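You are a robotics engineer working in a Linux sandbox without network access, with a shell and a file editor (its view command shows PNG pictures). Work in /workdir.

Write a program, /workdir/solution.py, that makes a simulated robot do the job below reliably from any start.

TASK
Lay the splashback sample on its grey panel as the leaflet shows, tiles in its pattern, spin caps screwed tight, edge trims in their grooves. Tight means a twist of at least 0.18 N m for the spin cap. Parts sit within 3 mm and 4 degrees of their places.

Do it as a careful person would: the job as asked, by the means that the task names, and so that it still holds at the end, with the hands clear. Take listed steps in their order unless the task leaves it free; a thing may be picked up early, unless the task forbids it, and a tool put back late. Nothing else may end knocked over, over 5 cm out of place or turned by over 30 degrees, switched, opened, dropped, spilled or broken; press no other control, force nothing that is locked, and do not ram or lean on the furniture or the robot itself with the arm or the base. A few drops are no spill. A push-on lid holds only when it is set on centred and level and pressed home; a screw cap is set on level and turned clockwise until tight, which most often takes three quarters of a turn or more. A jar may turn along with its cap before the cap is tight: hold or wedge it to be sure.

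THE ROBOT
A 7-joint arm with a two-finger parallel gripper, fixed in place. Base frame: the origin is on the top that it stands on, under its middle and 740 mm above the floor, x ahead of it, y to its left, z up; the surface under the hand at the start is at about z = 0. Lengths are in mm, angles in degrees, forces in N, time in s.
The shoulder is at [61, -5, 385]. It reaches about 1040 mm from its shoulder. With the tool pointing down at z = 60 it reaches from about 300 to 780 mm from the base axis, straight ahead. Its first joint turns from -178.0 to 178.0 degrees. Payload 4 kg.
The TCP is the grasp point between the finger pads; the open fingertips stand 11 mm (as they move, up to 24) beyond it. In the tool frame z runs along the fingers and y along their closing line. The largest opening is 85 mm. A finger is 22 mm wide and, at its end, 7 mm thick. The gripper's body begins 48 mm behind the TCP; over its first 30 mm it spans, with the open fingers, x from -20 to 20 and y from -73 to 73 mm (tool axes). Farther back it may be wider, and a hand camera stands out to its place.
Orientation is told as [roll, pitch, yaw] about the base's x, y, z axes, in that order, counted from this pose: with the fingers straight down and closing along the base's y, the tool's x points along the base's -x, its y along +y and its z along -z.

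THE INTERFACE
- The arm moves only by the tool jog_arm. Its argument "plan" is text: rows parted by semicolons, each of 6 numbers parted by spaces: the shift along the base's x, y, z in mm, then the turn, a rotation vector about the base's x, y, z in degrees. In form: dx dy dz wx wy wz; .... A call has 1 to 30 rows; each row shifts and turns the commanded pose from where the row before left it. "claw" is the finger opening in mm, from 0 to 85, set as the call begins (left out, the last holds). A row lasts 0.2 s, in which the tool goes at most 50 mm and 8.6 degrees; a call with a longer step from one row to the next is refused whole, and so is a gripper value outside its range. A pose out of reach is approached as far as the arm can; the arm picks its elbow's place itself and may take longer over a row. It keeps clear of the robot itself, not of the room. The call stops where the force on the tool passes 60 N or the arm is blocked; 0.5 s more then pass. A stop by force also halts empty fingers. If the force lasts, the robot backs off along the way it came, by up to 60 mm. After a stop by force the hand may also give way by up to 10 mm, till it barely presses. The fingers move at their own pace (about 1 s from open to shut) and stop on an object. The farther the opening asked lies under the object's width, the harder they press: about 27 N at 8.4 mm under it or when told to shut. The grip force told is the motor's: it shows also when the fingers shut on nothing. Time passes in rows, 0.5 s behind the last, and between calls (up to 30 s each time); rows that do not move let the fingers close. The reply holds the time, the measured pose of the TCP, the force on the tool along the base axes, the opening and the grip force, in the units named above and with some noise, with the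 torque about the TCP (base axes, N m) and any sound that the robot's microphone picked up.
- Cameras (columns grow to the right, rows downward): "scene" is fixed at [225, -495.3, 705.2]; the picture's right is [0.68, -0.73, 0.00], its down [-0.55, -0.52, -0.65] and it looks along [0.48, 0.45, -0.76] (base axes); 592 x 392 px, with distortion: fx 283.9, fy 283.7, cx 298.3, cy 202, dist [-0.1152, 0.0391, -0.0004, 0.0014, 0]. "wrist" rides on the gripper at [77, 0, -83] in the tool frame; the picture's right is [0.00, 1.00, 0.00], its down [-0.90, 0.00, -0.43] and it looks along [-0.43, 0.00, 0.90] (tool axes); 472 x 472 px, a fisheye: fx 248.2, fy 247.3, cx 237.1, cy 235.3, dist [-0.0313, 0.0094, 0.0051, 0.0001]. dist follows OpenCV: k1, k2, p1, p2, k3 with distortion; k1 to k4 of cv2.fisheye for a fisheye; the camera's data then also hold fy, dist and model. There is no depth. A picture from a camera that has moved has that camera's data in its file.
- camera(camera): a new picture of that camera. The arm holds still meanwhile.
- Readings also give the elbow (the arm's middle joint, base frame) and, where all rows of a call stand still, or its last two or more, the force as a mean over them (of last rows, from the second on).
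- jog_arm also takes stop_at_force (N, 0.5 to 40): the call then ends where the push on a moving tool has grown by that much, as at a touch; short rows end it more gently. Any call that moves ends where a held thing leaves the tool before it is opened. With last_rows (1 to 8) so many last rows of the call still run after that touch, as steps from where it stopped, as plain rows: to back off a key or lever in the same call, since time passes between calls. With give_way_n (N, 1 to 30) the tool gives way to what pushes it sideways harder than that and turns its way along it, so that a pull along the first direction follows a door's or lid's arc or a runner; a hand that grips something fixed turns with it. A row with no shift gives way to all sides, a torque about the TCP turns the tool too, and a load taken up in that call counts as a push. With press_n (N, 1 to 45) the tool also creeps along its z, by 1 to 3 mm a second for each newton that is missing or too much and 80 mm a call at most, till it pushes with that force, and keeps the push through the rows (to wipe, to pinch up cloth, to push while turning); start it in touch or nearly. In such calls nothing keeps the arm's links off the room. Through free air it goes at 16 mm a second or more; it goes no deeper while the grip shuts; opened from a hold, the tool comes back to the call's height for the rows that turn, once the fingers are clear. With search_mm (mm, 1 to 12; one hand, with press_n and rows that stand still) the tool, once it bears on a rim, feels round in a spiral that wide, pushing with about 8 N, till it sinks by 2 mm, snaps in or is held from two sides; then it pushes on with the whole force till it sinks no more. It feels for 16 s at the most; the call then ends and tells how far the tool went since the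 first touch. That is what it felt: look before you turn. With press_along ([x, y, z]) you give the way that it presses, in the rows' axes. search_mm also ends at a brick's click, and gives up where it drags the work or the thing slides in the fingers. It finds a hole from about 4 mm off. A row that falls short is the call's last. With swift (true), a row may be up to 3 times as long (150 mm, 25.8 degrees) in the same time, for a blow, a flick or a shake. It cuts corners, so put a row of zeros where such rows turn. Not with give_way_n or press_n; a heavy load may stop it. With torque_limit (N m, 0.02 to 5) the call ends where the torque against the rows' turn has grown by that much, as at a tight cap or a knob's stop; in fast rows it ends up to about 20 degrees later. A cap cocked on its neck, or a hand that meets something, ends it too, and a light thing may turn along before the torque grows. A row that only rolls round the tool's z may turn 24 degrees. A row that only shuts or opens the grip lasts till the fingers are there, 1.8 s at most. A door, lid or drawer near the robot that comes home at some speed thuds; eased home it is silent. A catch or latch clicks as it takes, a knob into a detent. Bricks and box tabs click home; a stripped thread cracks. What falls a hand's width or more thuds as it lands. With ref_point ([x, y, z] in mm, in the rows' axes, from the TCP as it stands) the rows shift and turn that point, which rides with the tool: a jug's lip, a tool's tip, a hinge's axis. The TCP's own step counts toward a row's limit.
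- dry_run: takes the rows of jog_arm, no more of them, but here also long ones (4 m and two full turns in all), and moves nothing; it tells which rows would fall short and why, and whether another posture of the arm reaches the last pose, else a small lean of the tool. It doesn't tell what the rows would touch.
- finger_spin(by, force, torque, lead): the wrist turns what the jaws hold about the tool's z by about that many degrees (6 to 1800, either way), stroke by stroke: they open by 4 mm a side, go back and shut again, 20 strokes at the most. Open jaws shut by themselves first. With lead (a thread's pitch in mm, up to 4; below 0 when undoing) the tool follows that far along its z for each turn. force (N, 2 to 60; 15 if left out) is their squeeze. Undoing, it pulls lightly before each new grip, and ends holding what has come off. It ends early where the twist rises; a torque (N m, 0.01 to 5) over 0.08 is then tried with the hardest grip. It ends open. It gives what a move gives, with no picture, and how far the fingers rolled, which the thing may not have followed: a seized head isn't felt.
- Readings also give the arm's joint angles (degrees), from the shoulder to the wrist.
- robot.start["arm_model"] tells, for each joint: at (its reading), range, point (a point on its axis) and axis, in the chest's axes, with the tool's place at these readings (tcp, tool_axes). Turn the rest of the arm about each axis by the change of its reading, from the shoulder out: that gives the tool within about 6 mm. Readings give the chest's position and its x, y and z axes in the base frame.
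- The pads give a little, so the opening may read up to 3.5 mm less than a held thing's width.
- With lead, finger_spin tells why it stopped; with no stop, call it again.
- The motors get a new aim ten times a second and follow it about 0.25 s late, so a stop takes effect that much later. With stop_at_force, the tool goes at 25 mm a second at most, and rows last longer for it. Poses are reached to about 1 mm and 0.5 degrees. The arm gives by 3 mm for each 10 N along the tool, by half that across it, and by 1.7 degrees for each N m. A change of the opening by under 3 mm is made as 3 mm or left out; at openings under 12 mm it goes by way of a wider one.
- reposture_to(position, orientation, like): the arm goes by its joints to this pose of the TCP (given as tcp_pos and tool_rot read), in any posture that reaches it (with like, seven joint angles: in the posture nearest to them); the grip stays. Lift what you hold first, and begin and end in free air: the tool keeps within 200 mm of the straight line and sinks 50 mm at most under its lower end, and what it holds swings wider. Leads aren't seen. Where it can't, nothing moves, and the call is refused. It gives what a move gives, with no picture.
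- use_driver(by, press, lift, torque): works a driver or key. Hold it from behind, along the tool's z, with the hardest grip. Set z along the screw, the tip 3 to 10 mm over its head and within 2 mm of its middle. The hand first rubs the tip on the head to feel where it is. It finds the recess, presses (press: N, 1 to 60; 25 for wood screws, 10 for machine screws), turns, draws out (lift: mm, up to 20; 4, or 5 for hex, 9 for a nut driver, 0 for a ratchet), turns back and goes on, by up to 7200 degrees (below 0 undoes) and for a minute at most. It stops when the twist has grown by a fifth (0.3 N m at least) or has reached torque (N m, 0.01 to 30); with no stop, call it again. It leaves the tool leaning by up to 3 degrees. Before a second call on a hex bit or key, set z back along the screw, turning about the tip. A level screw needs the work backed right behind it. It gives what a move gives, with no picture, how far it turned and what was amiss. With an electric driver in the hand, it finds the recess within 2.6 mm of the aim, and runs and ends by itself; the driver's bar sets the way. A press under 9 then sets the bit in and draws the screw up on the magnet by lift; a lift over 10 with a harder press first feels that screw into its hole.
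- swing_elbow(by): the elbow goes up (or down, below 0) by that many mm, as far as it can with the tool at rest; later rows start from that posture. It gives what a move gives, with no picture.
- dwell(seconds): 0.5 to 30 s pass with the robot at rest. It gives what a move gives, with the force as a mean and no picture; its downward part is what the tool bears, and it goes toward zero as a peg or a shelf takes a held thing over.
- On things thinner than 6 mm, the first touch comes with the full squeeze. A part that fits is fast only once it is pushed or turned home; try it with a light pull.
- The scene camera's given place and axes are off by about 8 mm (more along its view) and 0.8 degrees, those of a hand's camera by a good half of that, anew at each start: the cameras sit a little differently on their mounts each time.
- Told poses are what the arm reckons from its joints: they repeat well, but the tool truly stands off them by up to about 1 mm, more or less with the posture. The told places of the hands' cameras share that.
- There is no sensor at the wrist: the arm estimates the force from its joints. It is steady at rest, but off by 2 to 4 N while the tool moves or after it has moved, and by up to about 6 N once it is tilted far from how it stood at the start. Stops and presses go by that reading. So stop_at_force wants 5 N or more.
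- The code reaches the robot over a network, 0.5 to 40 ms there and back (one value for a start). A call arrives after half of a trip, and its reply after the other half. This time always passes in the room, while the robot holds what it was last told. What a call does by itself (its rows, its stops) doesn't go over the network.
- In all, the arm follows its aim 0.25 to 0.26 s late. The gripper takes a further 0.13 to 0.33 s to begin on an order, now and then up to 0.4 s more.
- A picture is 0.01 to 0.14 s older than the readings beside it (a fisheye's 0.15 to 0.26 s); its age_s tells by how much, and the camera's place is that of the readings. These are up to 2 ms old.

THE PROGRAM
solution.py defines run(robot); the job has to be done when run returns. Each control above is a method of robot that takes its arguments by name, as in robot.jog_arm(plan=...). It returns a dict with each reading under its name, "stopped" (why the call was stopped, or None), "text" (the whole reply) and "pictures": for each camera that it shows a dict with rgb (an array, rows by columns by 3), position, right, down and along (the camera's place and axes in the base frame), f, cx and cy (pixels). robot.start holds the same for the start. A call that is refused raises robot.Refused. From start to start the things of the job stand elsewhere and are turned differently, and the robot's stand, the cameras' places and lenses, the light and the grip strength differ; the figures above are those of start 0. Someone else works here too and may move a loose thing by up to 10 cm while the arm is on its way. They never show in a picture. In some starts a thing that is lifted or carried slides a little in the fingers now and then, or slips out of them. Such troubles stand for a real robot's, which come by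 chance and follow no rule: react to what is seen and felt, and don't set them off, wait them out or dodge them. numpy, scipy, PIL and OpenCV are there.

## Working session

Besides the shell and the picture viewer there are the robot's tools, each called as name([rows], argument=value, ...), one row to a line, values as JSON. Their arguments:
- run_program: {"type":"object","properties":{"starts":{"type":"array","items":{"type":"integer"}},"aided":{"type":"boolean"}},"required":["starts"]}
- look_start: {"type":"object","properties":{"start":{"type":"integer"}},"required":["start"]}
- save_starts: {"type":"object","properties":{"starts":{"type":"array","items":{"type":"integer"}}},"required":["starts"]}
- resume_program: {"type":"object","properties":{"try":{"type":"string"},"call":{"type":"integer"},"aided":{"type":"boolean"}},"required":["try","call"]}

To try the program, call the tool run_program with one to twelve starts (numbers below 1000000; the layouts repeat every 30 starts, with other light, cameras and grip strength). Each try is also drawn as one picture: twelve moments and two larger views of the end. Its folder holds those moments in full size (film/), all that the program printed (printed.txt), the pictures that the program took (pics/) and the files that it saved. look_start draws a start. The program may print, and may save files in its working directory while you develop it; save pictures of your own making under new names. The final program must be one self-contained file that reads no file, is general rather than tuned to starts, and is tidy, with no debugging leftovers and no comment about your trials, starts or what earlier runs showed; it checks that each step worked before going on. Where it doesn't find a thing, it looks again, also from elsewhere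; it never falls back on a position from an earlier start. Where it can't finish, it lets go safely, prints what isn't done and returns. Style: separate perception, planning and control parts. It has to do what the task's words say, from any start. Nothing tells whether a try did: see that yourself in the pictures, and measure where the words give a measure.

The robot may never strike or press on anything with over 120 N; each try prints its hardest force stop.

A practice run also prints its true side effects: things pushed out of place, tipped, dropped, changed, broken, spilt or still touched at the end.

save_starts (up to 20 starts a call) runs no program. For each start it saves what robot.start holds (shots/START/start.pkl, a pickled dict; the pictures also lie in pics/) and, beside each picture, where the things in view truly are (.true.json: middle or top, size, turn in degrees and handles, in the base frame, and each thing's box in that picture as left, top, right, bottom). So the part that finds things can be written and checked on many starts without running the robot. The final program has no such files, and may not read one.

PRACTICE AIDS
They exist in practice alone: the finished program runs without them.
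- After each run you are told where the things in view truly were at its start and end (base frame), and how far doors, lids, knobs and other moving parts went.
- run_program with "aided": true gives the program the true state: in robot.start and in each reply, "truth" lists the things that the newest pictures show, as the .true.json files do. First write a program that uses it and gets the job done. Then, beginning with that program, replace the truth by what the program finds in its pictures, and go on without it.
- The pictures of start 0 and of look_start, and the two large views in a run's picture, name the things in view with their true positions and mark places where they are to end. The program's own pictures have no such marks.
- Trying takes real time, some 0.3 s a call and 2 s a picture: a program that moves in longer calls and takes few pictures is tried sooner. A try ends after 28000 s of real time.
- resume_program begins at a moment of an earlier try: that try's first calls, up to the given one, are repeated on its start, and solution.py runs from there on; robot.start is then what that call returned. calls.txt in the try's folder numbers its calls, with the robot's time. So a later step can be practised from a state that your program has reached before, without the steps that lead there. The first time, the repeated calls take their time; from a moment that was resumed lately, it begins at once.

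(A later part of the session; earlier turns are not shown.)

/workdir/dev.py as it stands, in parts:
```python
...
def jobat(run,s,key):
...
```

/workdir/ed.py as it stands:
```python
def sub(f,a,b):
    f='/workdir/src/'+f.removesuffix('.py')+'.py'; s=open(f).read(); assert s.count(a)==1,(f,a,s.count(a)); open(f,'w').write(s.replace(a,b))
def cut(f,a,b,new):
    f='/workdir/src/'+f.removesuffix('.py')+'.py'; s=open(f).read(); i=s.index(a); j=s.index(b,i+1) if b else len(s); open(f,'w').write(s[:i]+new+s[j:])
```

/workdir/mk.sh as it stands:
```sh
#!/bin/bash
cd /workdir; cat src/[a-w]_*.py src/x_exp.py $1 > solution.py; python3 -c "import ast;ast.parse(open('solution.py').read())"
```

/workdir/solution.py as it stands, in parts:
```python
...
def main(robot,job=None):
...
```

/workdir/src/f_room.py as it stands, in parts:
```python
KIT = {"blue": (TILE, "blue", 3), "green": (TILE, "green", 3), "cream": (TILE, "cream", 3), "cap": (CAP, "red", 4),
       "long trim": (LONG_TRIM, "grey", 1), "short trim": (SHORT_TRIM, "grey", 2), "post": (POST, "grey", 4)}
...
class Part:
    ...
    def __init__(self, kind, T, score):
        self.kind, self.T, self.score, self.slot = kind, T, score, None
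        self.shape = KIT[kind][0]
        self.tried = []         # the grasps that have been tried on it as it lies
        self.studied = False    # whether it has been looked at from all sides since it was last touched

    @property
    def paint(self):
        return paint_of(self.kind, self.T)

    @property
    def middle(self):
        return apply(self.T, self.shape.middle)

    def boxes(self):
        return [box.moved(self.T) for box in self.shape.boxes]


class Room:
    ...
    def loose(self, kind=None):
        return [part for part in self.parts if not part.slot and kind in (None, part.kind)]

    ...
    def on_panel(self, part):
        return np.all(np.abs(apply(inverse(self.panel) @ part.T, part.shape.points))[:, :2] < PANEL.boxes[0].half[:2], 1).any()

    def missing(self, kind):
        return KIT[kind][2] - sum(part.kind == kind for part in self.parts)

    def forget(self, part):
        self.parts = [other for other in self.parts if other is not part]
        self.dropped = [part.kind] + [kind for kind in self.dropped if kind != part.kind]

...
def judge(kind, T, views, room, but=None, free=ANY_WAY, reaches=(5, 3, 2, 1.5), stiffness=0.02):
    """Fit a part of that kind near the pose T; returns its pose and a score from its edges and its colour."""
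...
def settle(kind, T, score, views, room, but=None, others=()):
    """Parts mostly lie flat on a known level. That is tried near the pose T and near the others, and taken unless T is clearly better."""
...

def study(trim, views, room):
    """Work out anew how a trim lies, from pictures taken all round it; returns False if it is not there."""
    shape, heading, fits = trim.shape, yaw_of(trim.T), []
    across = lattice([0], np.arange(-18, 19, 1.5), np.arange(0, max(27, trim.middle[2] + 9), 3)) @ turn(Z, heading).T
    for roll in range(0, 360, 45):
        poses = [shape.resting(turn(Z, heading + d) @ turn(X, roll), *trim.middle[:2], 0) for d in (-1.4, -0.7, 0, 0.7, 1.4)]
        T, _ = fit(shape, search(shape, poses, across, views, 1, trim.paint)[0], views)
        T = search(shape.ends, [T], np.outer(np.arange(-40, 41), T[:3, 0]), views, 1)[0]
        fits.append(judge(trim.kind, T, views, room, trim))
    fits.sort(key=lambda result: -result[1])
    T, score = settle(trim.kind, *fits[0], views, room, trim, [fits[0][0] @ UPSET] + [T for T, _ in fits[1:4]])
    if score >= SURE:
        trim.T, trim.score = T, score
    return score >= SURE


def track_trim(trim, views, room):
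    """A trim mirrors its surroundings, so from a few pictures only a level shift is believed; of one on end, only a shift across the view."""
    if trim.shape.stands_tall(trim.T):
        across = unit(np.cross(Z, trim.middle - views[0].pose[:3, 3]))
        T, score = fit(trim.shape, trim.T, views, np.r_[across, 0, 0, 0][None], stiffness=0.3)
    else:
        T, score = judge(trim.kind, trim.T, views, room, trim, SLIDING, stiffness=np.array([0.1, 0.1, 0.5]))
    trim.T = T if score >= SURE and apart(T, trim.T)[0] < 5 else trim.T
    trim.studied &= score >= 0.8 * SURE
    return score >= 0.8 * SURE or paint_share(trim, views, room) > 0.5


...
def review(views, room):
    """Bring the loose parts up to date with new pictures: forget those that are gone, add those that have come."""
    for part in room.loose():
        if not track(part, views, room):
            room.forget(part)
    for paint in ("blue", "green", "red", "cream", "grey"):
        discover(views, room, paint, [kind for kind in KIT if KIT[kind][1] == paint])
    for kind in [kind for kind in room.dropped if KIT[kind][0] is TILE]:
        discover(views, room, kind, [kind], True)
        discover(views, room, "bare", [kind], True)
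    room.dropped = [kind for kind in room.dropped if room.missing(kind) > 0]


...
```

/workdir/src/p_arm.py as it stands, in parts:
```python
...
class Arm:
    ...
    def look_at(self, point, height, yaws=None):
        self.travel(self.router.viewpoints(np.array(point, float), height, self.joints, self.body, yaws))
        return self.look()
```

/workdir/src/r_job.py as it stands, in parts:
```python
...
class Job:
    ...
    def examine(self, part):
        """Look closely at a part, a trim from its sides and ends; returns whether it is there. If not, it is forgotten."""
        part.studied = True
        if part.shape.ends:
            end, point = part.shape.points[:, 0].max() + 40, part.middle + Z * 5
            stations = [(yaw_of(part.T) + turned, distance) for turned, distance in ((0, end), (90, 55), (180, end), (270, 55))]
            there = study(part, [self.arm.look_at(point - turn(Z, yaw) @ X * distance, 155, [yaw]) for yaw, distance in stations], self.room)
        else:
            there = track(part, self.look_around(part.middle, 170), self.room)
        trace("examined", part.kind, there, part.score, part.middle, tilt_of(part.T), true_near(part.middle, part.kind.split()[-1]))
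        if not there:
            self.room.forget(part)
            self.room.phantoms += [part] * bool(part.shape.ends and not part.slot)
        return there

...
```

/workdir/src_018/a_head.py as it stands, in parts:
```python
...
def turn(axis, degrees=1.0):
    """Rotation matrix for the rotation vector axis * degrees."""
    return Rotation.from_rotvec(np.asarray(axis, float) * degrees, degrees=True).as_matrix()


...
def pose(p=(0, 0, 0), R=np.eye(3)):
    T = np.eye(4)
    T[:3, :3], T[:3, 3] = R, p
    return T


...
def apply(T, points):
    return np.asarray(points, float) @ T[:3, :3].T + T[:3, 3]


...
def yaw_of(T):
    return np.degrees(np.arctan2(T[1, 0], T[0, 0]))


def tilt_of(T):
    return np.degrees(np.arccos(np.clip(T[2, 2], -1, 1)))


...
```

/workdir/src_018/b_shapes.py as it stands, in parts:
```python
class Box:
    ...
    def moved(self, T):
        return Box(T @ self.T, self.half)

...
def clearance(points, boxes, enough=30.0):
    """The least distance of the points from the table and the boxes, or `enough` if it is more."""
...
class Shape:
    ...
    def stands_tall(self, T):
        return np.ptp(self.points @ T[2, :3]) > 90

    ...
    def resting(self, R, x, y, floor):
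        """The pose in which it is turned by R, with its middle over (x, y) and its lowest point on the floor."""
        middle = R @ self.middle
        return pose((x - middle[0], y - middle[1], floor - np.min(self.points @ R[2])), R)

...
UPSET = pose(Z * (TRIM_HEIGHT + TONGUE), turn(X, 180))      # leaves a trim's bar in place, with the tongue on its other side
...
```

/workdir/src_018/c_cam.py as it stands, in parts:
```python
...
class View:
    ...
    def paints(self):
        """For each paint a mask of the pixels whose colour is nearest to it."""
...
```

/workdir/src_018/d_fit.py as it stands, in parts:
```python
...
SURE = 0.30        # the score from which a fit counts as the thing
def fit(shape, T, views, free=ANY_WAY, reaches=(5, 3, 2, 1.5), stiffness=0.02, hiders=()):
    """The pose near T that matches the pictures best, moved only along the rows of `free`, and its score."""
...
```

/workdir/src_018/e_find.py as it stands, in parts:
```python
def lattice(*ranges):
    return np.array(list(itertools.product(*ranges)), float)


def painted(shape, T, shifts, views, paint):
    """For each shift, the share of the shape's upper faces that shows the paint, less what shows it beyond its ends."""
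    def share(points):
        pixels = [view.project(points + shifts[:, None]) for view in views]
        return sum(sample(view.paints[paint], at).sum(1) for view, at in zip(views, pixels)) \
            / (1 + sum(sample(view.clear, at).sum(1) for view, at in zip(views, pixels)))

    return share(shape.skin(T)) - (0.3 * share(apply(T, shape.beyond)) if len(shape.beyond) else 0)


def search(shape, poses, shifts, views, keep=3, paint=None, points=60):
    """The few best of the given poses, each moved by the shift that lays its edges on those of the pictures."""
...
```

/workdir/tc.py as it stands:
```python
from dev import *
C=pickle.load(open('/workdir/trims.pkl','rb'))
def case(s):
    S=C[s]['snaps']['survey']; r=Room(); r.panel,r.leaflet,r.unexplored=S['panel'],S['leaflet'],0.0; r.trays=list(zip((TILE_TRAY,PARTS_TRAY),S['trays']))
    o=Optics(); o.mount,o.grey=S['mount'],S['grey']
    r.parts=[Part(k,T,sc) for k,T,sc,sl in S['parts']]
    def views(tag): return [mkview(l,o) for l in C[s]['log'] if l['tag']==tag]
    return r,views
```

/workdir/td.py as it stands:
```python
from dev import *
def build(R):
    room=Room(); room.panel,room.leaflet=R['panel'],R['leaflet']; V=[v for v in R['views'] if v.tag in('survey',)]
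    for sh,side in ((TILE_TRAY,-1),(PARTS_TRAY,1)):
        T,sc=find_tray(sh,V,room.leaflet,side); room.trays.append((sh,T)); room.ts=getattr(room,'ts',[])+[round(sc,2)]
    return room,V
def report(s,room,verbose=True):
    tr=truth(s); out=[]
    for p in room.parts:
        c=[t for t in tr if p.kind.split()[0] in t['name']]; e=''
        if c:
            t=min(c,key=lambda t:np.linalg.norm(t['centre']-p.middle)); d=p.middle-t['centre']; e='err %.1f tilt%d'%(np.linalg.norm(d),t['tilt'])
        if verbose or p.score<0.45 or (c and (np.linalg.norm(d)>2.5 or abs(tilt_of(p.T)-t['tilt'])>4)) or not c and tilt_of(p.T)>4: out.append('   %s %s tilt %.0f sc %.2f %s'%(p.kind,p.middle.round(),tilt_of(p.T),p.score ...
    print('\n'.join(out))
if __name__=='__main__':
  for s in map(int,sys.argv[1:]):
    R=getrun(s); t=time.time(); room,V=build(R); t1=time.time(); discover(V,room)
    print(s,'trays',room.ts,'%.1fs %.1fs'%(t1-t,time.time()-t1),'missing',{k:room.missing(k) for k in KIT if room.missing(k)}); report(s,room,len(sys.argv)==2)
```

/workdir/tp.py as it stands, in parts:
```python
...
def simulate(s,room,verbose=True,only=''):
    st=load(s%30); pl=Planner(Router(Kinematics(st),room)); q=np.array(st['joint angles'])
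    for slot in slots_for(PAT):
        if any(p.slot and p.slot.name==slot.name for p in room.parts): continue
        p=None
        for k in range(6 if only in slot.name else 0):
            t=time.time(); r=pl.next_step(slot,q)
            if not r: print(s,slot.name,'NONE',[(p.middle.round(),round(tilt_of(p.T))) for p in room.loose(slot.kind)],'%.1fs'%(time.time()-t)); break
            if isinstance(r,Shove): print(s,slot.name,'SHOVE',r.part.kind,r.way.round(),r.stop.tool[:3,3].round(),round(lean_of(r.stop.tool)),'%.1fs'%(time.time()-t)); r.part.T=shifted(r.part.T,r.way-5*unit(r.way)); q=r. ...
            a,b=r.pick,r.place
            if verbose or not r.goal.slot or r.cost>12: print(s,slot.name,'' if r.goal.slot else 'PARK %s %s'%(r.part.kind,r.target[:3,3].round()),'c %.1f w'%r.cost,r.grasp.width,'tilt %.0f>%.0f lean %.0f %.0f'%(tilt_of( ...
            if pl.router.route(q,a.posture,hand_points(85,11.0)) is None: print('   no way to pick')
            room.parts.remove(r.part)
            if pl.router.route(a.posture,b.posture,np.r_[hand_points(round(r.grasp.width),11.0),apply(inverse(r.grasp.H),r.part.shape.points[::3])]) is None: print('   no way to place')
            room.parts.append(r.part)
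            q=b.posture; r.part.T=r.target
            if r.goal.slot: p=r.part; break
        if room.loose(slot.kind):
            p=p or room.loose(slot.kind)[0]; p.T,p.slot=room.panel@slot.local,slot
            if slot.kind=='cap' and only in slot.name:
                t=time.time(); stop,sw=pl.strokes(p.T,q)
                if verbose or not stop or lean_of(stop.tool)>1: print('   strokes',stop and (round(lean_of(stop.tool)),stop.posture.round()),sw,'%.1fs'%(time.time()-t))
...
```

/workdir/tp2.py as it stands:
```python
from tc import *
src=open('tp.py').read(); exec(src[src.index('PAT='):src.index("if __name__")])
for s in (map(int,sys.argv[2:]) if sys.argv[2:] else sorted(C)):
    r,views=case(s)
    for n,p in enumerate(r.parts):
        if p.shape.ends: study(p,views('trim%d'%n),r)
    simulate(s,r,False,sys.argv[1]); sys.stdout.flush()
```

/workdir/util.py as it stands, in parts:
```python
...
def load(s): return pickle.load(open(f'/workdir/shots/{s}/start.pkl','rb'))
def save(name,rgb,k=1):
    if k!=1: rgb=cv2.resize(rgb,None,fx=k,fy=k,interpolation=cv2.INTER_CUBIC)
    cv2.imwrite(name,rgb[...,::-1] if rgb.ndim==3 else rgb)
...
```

View /workdir/v/a.png

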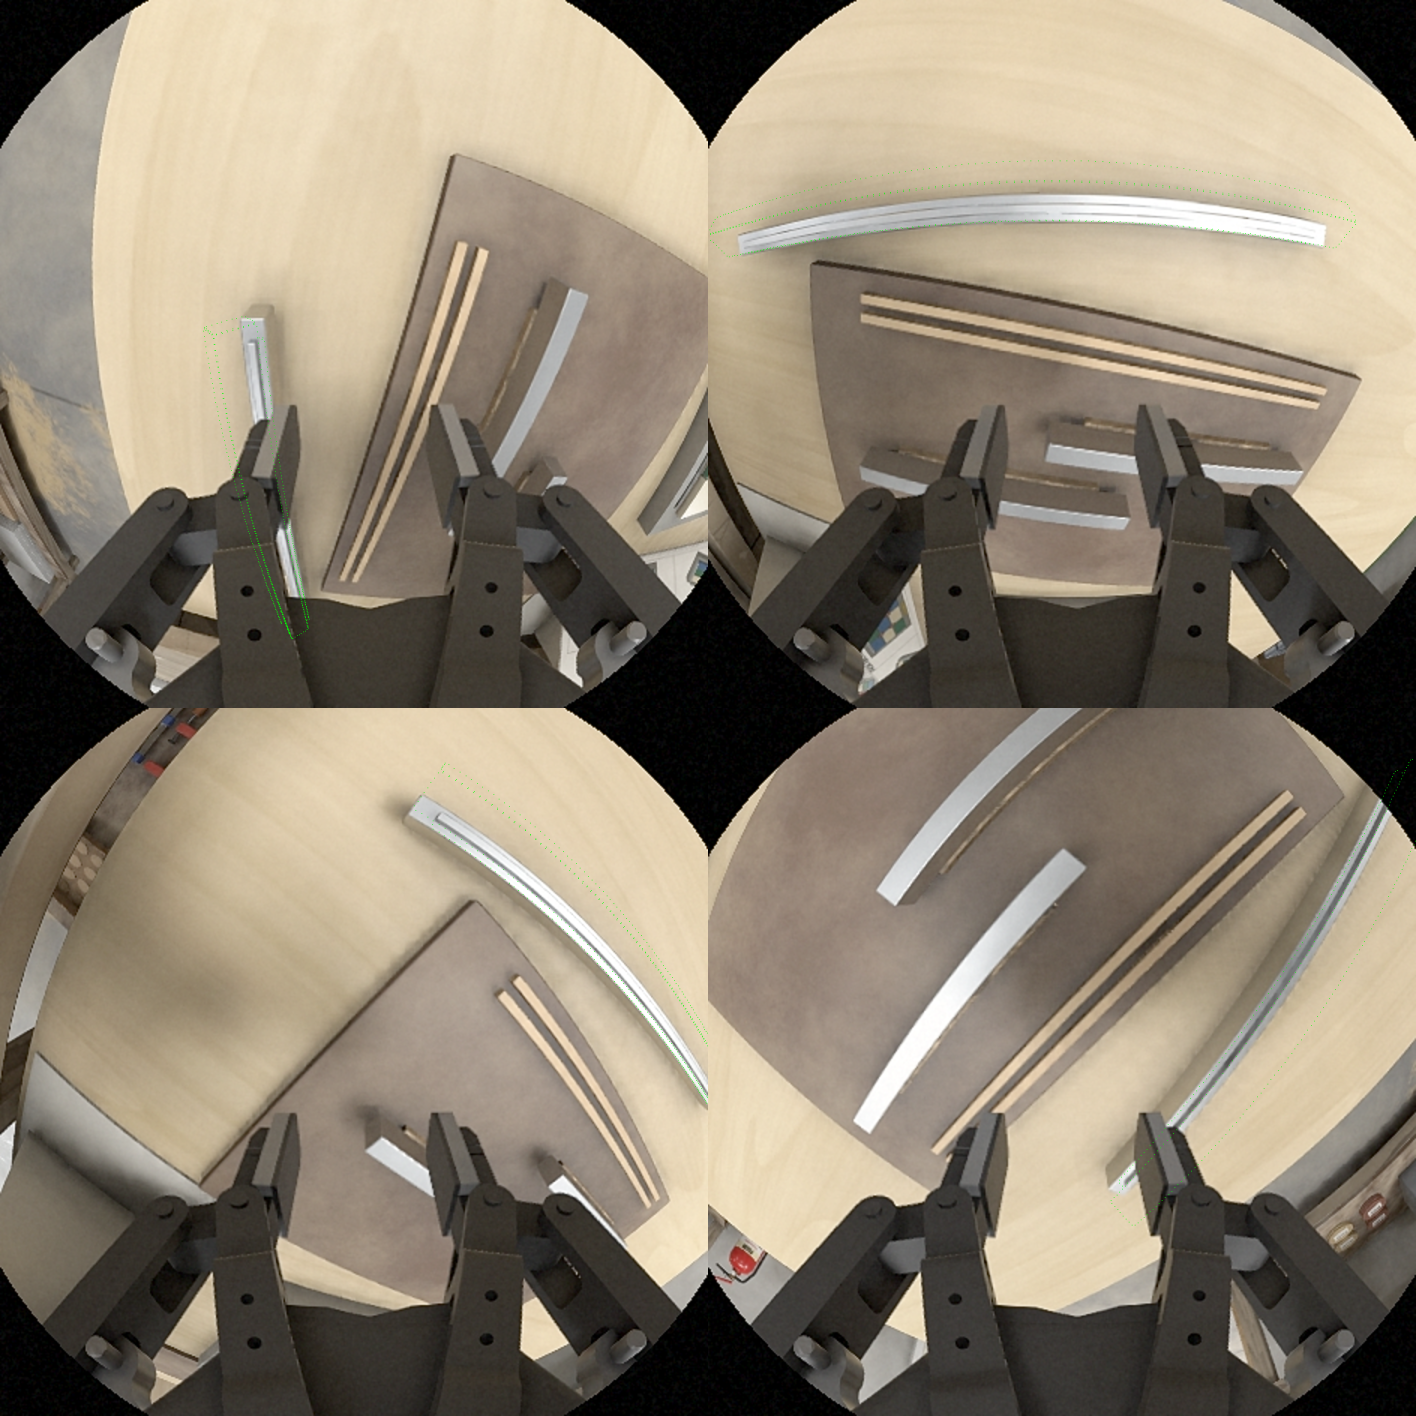

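```bash
cd /workdir && cat > a7.py <<'EOF'
from dev import *
job=jobat('018',159,1055); r=room=job.room
trim=r.loose('long trim')[0]; print('start',trim.middle,tilt_of(trim.T),yaw_of(trim.T),trim.score)
views=[job.view(i) for i in range(184,188)]
shape, heading, fits = trim.shape, yaw_of(trim.T), []
across = lattice([0], np.arange(-18, 19, 1.5), np.arange(0, max(27, trim.middle[2] + 9), 3)) @ turn(Z, heading).T
for roll in range(0, 360, 45):
    poses = [shape.resting(turn(Z, heading + d) @ turn(X, roll), *trim.middle[:2], 0) for d in (-1.4, -0.7, 0, 0.7, 1.4)]
    G=search(shape, poses, across, views, 1, trim.paint)[0]
    T, s = fit(shape, G, views)
    T2 = search(shape.ends, [T], np.outer(np.arange(-40, 41), T[:3, 0]), views, 1)[0]
    T3,s3=judge(trim.kind, T2, views, room, trim)
    print(roll,apply(G,shape.middle),'fit',apply(T,shape.middle),'%.2f'%s,'ends',apply(T2,shape.middle),'->',apply(T3,shape.middle),'tilt %.0f yaw %.1f %.2f raw %.2f col %s'%(tilt_of(T3),yaw_of(T3),s3,fit(shape,T3,views)[1],[round(painted(shape,T3,np.zeros((1,3)),[v],'grey')[0],2) for v in views]))
from PIL import Image
Image.fromarray(np.hstack([np.uint8(v.paints['grey']*255) for v in views])).save('v/a.png')
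EOF
python3 a7.py; python3 - <<'EOF'
import pickle
C=pickle.load(open('/workdir/trims.pkl','rb'))
print([(k,(T@[0,0,12.5,1]).round(1),round(sc,2)) for k,T,sc,sl in C[129]['snaps']['survey']['parts'] if 'trim' in k])
EOF
```

```text
start [ 832.65 -212.7     9.27] 77.44478208170564 57.80503728100067 0.5342233666610412
0 [ 817.41 -203.11   21.5 ] fit [ 817.65 -203.96   22.64] 0.41 ends [ 829.15 -186.39   22.66] -> [ 829.22 -186.22   22.53] tilt 3 yaw 56.8 0.06 raw 0.44 col [np.float32(0.71), np.float32(0.95), np.float32(0.82), np.float32(0.67)]
45 [ 819.95 -204.71   27.9 ] fit [ 820.05 -204.99   29.87] 0.35 ends [ 824.43 -198.3    29.91] -> [ 824.74 -198.04   29.68] tilt 48 yaw 56.8 0.36 raw 0.36 col [np.float32(0.87), np.float32(0.8), np.float32(0.86), np.float32(0.8)]
90 [ 822.49 -206.31   18.  ] fit [ 821.89 -206.56   22.69] 0.42 ends [ 833.93 -188.15   22.73] -> [ 833.08 -189.46   22.65] tilt 72 yaw 56.8 0.15 raw 0.42 col [np.float32(0.85), np.float32(0.76), np.float32(0.84), np.float32(0.77)]
135 [ 819.95 -204.71   13.08] fit [ 821.66 -206.27   11.57] 0.46 ends [ 826.6  -198.74   11.55] -> [ 826.55 -198.95   11.45] tilt 130 yaw 56.8 0.07 raw 0.50 col [np.float32(0.77), np.float32(0.66), np.float32(0.72), np.float32(0.63)]
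180 [ 817.41 -203.11   12.5 ] fit [ 816.04 -202.89   13.15] 0.59 ends [ 820.96 -195.36   13.17] -> [ 821.2  -194.96   13.17] tilt 179 yaw 56.8 0.17 raw 0.63 col [np.float32(0.95), np.float32(0.82), np.float32(0.99), np.float32(0.98)]
225 [ 817.41 -203.11   13.08] fit [ 817.14 -203.81   12.75] 0.21 ends [ 822.33 -195.26   12.84] -> [ 822.16 -195.98   12.85] tilt 144 yaw 58.7 0.02 raw 0.26 col [np.float32(0.05), np.float32(0.18), np.float32(0.27), np.float32(0.2)]
270 [ 817.41 -203.11    6.  ] fit [ 817.82 -200.96    6.32] 0.18 ends [ 822.41 -193.22    6.37] -> [ 820.69 -194.57    5.92] tilt 86 yaw 59.6 0.00 raw 0.26 col [np.float32(0.13), np.float32(0.16), np.float32(0.59), np.float32(0.83)]
315 [ 817.41 -203.11    9.9 ] fit [ 816.45 -203.71    8.6 ] 0.44 ends [ 827.48 -187.03    8.44] -> [ 827.59 -187.03    8.13] tilt 39 yaw 56.6 0.06 raw 0.46 col [np.float32(0.73), np.float32(0.08), np.float32(0.81), np.float32(0.32)]
[('long trim', array([ 833.2, -191.2,   21.3,    1. ]), np.float64(0.65)), ('short trim', array([ 706. , -104.3,   22.3,    1. ]), np.float64(0.78)), ('short trim', array([ 667. , -206.8,   22.5,    1. ]), np.float64(0.76))]
```

View /workdir/v/a.png

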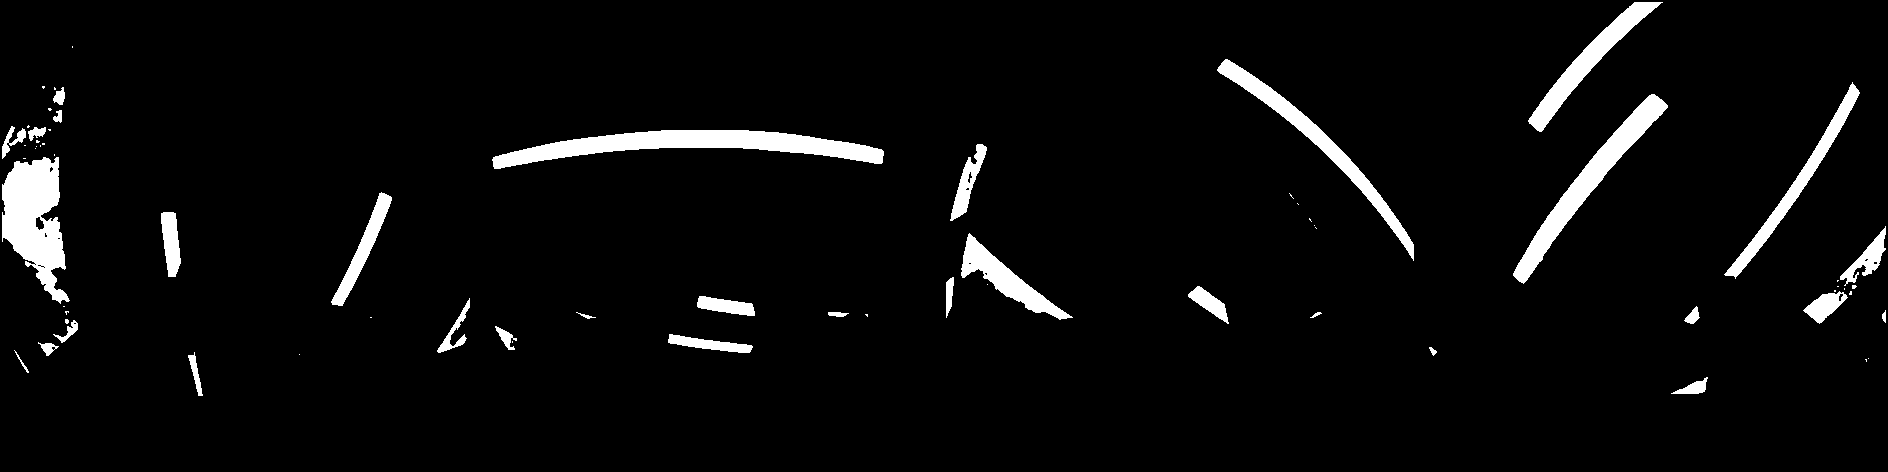

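```bash
cd /workdir && cat a2.py && cat > p3.py <<'EOF'
from ed import *
sub('e_find','def painted(shape, T, shifts, views, paint):','def painted(shape, T, shifts, views, paint, strictness=0.3):')
sub('e_find','(0.3 * share(apply(T, shape.beyond))','(strictness * share(apply(T, shape.beyond))')
sub('f_room','''        self.shape = KIT[kind][0]
        self.tried = []         # the grasps that have been tried on it as it lies
        self.studied = False    # whether it has been looked at from all sides since it was last touched
''','''        self.tried = []         # the grasps that have been tried on it as it lies
        self.studied = False    # whether it has been looked at from all sides since it was last touched
        self.doubtful = bool(self.shape.ends)       # what looks like a trim from afar may be the other one, or none

    @property
    def shape(self):
        return KIT[self.kind][0]
''')
cut('f_room','def study(trim, views, room):','def track_trim(','''def study(trim, views, room):
    """Work out anew how a trim lies, and which one it is, from pictures taken all round it; returns False if it is not there."""
    heading, sections, results = yaw_of(trim.T), [], []
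    across = lattice([0], np.arange(-18, 19, 1.5), np.arange(0, max(27, trim.middle[2] + 9), 3)) @ turn(Z, heading).T
    for roll in range(0, 360, 45):
        poses = [trim.shape.resting(turn(Z, heading + d) @ turn(X, roll), *trim.middle[:2], 0) for d in (-1.4, -0.7, 0, 0.7, 1.4)]
        sections.append(fit(trim.shape, search(trim.shape, poses, across, views, 1, "grey")[0], views)[0])
    open_to = [part for part in room.parts if part is trim or part.doubtful]
    for kind in ("long trim", "short trim") if trim.doubtful else [trim.kind]:
        if kind == trim.kind or room.missing(kind) + sum(part.kind == kind for part in open_to) > 0:
            shape, along = KIT[kind][0], np.arange(-115, 116) if trim.doubtful else np.arange(-40, 41)
            guesses = [search(shape.ends, [T], np.outer(along, T[:3, 0]), views, 1, "grey")[0] for T in sections]
            fits = sorted((judge(kind, T, views, room, open_to) for T in guesses), key=lambda result: -result[1])
            T, score = settle(kind, *fits[0], views, room, open_to, [fits[0][0] @ UPSET] + [T for T, _ in fits[1:4]])
            results.append((score * (0.3 + max(painted(shape, T, np.zeros((1, 3)), views, "grey", 1.0)[0], 0)), score, kind, T))
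    _, score, kind, T = max(results, key=lambda result: result[0])
    if score < SURE:
        return False
    trim.kind, trim.T, trim.score, trim.doubtful = kind, T, score, False
    for other in open_to:
        if other is not trim and clearance(apply(other.T, other.shape.points) + Z * 50, [trim.boxes()[0].moved(pose(Z * 50))]) < -2:
            room.forget(other)
    return True


''')
cut('r_job','            there = study(part, [self','        else:\n            there = track','''            views = [self.arm.look_at(point - turn(Z, yaw) @ X * distance, 155, [yaw]) for yaw, distance in stations]
            there = study(part, views, self.room)
''')
sub('r_job','''            self.room.phantoms += [part] * bool(part.shape.ends and not part.slot)
''','''            self.room.phantoms += [part] * part.doubtful
''')
sub('r_job','''            for part in room.loose():
                if part.shape.ends and not part.studied and not part.shape.stands_tall(part.T) and (part.kind == kind or room.on_panel(part)):
                    self.examine(part)
''','''            for part in sorted(room.loose(), key=lambda part: -part.score):
                if part in room.parts and part.shape.ends and not part.studied and not part.shape.stands_tall(part.T) \\
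                        and (part.kind == kind or room.on_panel(part) or (part.doubtful and "trim" in kind)):
                    self.examine(part)
''')
EOF
python3 p3.py; cat > a8.py <<'EOF'
from dev import *
job=jobat('018',159,1055); r=room=job.room
trim=r.loose('long trim')[0]
views=[job.view(i) for i in range(184,188)]
def show(): print('   ',[(p.kind,p.middle.round(1),round(tilt_of(p.T)),round(p.score,2),p.doubtful) for p in r.loose()])
keep=[(p,p.kind,p.T) for p in r.loose()]
show(); t=time.time(); print(study(trim,views,r),time.time()-t); show()
for p,k,T in keep: p.kind,p.T,p.doubtful=k,T,True
r.parts=[p for p in r.parts if p.slot]+[p for p,_,_ in keep]
print(study(keep[0][0],views,r)); show()
for key,pics in ((1080,None),(1116,None),(1158,None),(1375,None),(1423,None)):
    pass
EOF
python3 a8.py
```

```text
from tc import *
for s in sorted(C):
    r,views=case(s); line='%d'%s
    for n,p in enumerate(r.parts):
        if not p.shape.ends: continue
        V=views('trim%d'%n); t=time.time(); ok=study(p,V,r); T=p.T.copy()
        tr=[track(p,[v],r) and round(apart(T,p.T)[0],1) for v in V if not setattr(p,'T',T)]; p.T=T
        line+=' | %s %s %.2f t%.0f p%.1f %s %s'%(p.kind[0],'' if ok else 'NO',p.score,tilt_of(p.T),np.degrees(np.arcsin(p.T[2,0])),p.middle.round(1),[x and float(x) for x in tr])
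    print(line,'%.1fs'%(time.time()-t),flush=True)
    [('short trim', array([ 782.4, -255.5,   12.5]), 180, np.float64(0.67), True), ('short trim', array([ 704.2, -104.6,   22.5]), 0, np.float64(0.76), True), ('long trim', array([ 832.6, -212.7,    9.3]), 77, np.float64(0.53), True)]
True 1.510746955871582
    [('short trim', array([ 704.2, -104.6,   22.5]), 0, np.float64(0.76), True), ('long trim', array([ 821.2, -194.9,   12.5]), 180, np.float64(0.63), False)]
True
    [('long trim', array([ 821.2, -194.9,   12.5]), 180, np.float64(0.63), False), ('short trim', array([ 704.2, -104.6,   22.5]), 0, np.float64(0.76), True), ('long trim', array([ 832.6, -212.7,    9.3]), 77, np.float64(0.63), True)]
```

```bash
cd /workdir && python3 a2.py 2>&1 | cut -c1-250
```

```text
120 | s  0.63 t0 p-0.0 [ 423.  -164.6   21.5] [0.7, 0.6, 0.6, 0.5] | l  0.64 t0 p0.0 [ 329.8 -333.1   22.5] [0.5, 0.3, 0.5, 0.6] | s  0.63 t0 p-0.0 [ 279.7 -286.8   22.5] [0.4, 0.5, 0.6, 0.6] 1.3s
121 | l  0.59 t90 p0.0 [ 452.3 -360.2    6. ] [0.4, 1.1, 0.6, 0.3] | s  0.52 t90 p0.0 [ 482.3 -251.7   15. ] [0.5, 1.1, 0.7, 0.6] | s  0.54 t0 p0.0 [ 218.8 -245.3   21.5] [0.9, np.float64(0.0), 0.4, 0.6] 1.1s
125 | s  0.57 t0 p-0.0 [ 538.6 -149.3   12.5] [0.4, np.False_, 0.4, 1.3] | l  0.50 t0 p-0.0 [ 364.  -268.2   22.5] [np.False_, np.float64(0.0), 1.5, 1.7] | s  0.52 t0 p-0.0 [ 411.5 -175.    22.5] [0.7, 0.8, 0.8, 1.2] 1.4s
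129 | l  0.61 t180 p0.0 [ 822.1 -195.    12.5] [0.1, 0.1, 0.1, 0.7] | s  0.61 t0 p0.0 [ 704.9 -103.4   22.5] [0.2, 0.3, 0.3, 0.9] | s  0.61 t0 p0.0 [ 666.4 -206.7   22.5] [0.4, 0.4, 0.4, 0.4] 1.4s
132 | l  0.67 t0 p-0.0 [ 384.3 -370.1   22.5] [0.5, 0.2, 0.3, 0.3] | s  0.62 t90 p-0.0 [ 577.7 -278.     6. ] [0.5, 0.1, 0.3, np.float64(0.0)] | s  0.67 t0 p-0.0 [ 333.7 -324.4   22.5] [0.2, 0.1, 0.3, 0.4] 1.3s
140 | l  0.57 t90 p-0.0 [ 399.3 -310.4    6. ] [0.5, 0.6, 1.0, 1.0] | s  0.58 t90 p-0.0 [ 252.4 -186.5   15. ] [0.4, 0.4, 0.9, 0.5] | s  0.57 t0 p0.0 [ 424.6 -171.1   22.5] [0.5, 0.6, 0.5, 0.5] 1.4s
141 | s  0.55 t90 p-0.0 [ 444.4 -236.5   15. ] [0.5, 0.5, 0.8, 0.2] | l  0.57 t0 p-0.0 [ 375.8 -264.1   22.5] [np.float64(0.0), np.float64(0.0), 0.7, 0.7] | s  0.55 t0 p-0.0 [ 426.2 -171.7   22.5] [0.6, np.float64(0.0), 0.5, 0.6] 1.3s
144 | l  0.54 t0 p-0.0 [ 753.4 -222.1   22.5] [np.False_, 0.4, 0.9, 0.5] | s  0.59 t0 p-0.0 [ 734.  -119.7   22.5] [0.5, 0.5, 0.6, 0.8] | s  0.53 t90 p0.0 [ 741.3 -139.    15. ] [0.2, 0.6, 0.4, 0.5] 1.3s
145 | l  0.59 t90 p0.0 [ 351.4 -306.8    6. ] [1.5, 0.6, 1.4, 1.2] | s  0.59 t90 p-0.0 [ 210.  -177.4   15. ] [0.6, 0.4, 0.9, 1.3] | s  0.57 t0 p0.0 [ 374.6 -171.1   22.5] [0.8, 1.0, 1.4, 0.4] 1.3s
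146 | l  0.60 t90 p-0.0 [ 563.9 -311.1    6. ] [0.7, 0.6, 0.7, 1.3] | s  0.51 t0 p-0.0 [ 722.8 -122.3   22.5] [1.0, 0.7, 0.6, 0.6] | s  0.53 t0 p-0.0 [ 676.7 -222.4   22.5] [0.7, np.float64(0.0), 0.5, 0.7] 1.3s
147 | s  0.55 t0 p-0.0 [649.6 -25.5  22.5] [0.6, 0.6, 0.9, 0.7] | s  0.60 t0 p-0.0 [ 610.5 -128.2   22.5] [0.6, 0.5, 0.9, 0.6] | l  0.56 t90 p0.0 [ 655.5 -208.1    6. ] [0.7, 0.5, 2.1, 0.5] 1.4s
148 | l  0.61 t0 p0.0 [ 224.2 -324.7   22.5] [0.7, 0.9, 0.7, 0.4] | s  0.58 t0 p0.0 [ 289.5 -292.2   22.5] [0.6, 0.3, 0.6, 0.5] | s  0.55 t0 p0.0 [ 397.5 -269.1   22.5] [0.7, 0.5, 1.0, 0.5] 1.3s
```

```bash
cd /workdir && sed -i 's/r.part.T=shifted(r.part.T,r.way-5\*unit(r.way))/pl.shoves.append((r.part.middle,unit((r.way+r.shift)*(1,1,0)))); r.part.T=shifted(r.part.T,r.shift if r.shift.any() else r.way-5*unit(r.way))/' tp.py && timeout 500 python3 tp2.py trim 121 129 147 2>&1 | cut -c1-200; cat > e10.py <<'EOF'
def prepare(job):
    for s in job.slots:
        if s.name in ('long trim','left trim'): s.tries=s.tries[1:]
def run(robot): main(robot)
EOF
./mk.sh e10.py; python3 -m pyflakes solution.py 2>/dev/null | head
```

```text
121 long trim PARK long trim [430. 400. 159.] c 27.6 w 25.0 tilt 90>90 lean 20 70 29 41 1.9s
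121 right trim PARK short trim [ 301. -174.   87.] c 25.6 w 25.0 tilt 90>90 lean 44 46 47 41 1.4s
129 long trim SHOVE long trim [-22. -33.   0.] [911. -58.  30.] 33 0.7s
129 long trim SHOVE long trim [-22. -33.   0.] [886. -80.  27.] 30 0.7s
129 long trim SHOVE long trim [-22. -33.   0.] [ 867. -116.   30.] 21 0.8s
129 long trim SHOVE long trim [-21.  14.   0.] [ 781. -294.   28.] 15 0.5s
129 long trim PARK long trim [ 425. -265.  150.] c 24.8 w 12 tilt 180>90 lean 32 58 34 28 1.3s
147 long trim PARK long trim [ 487. -316.  150.] c 25.0 w 25.0 tilt 90>90 lean 32 58 29 41 1.7s
```

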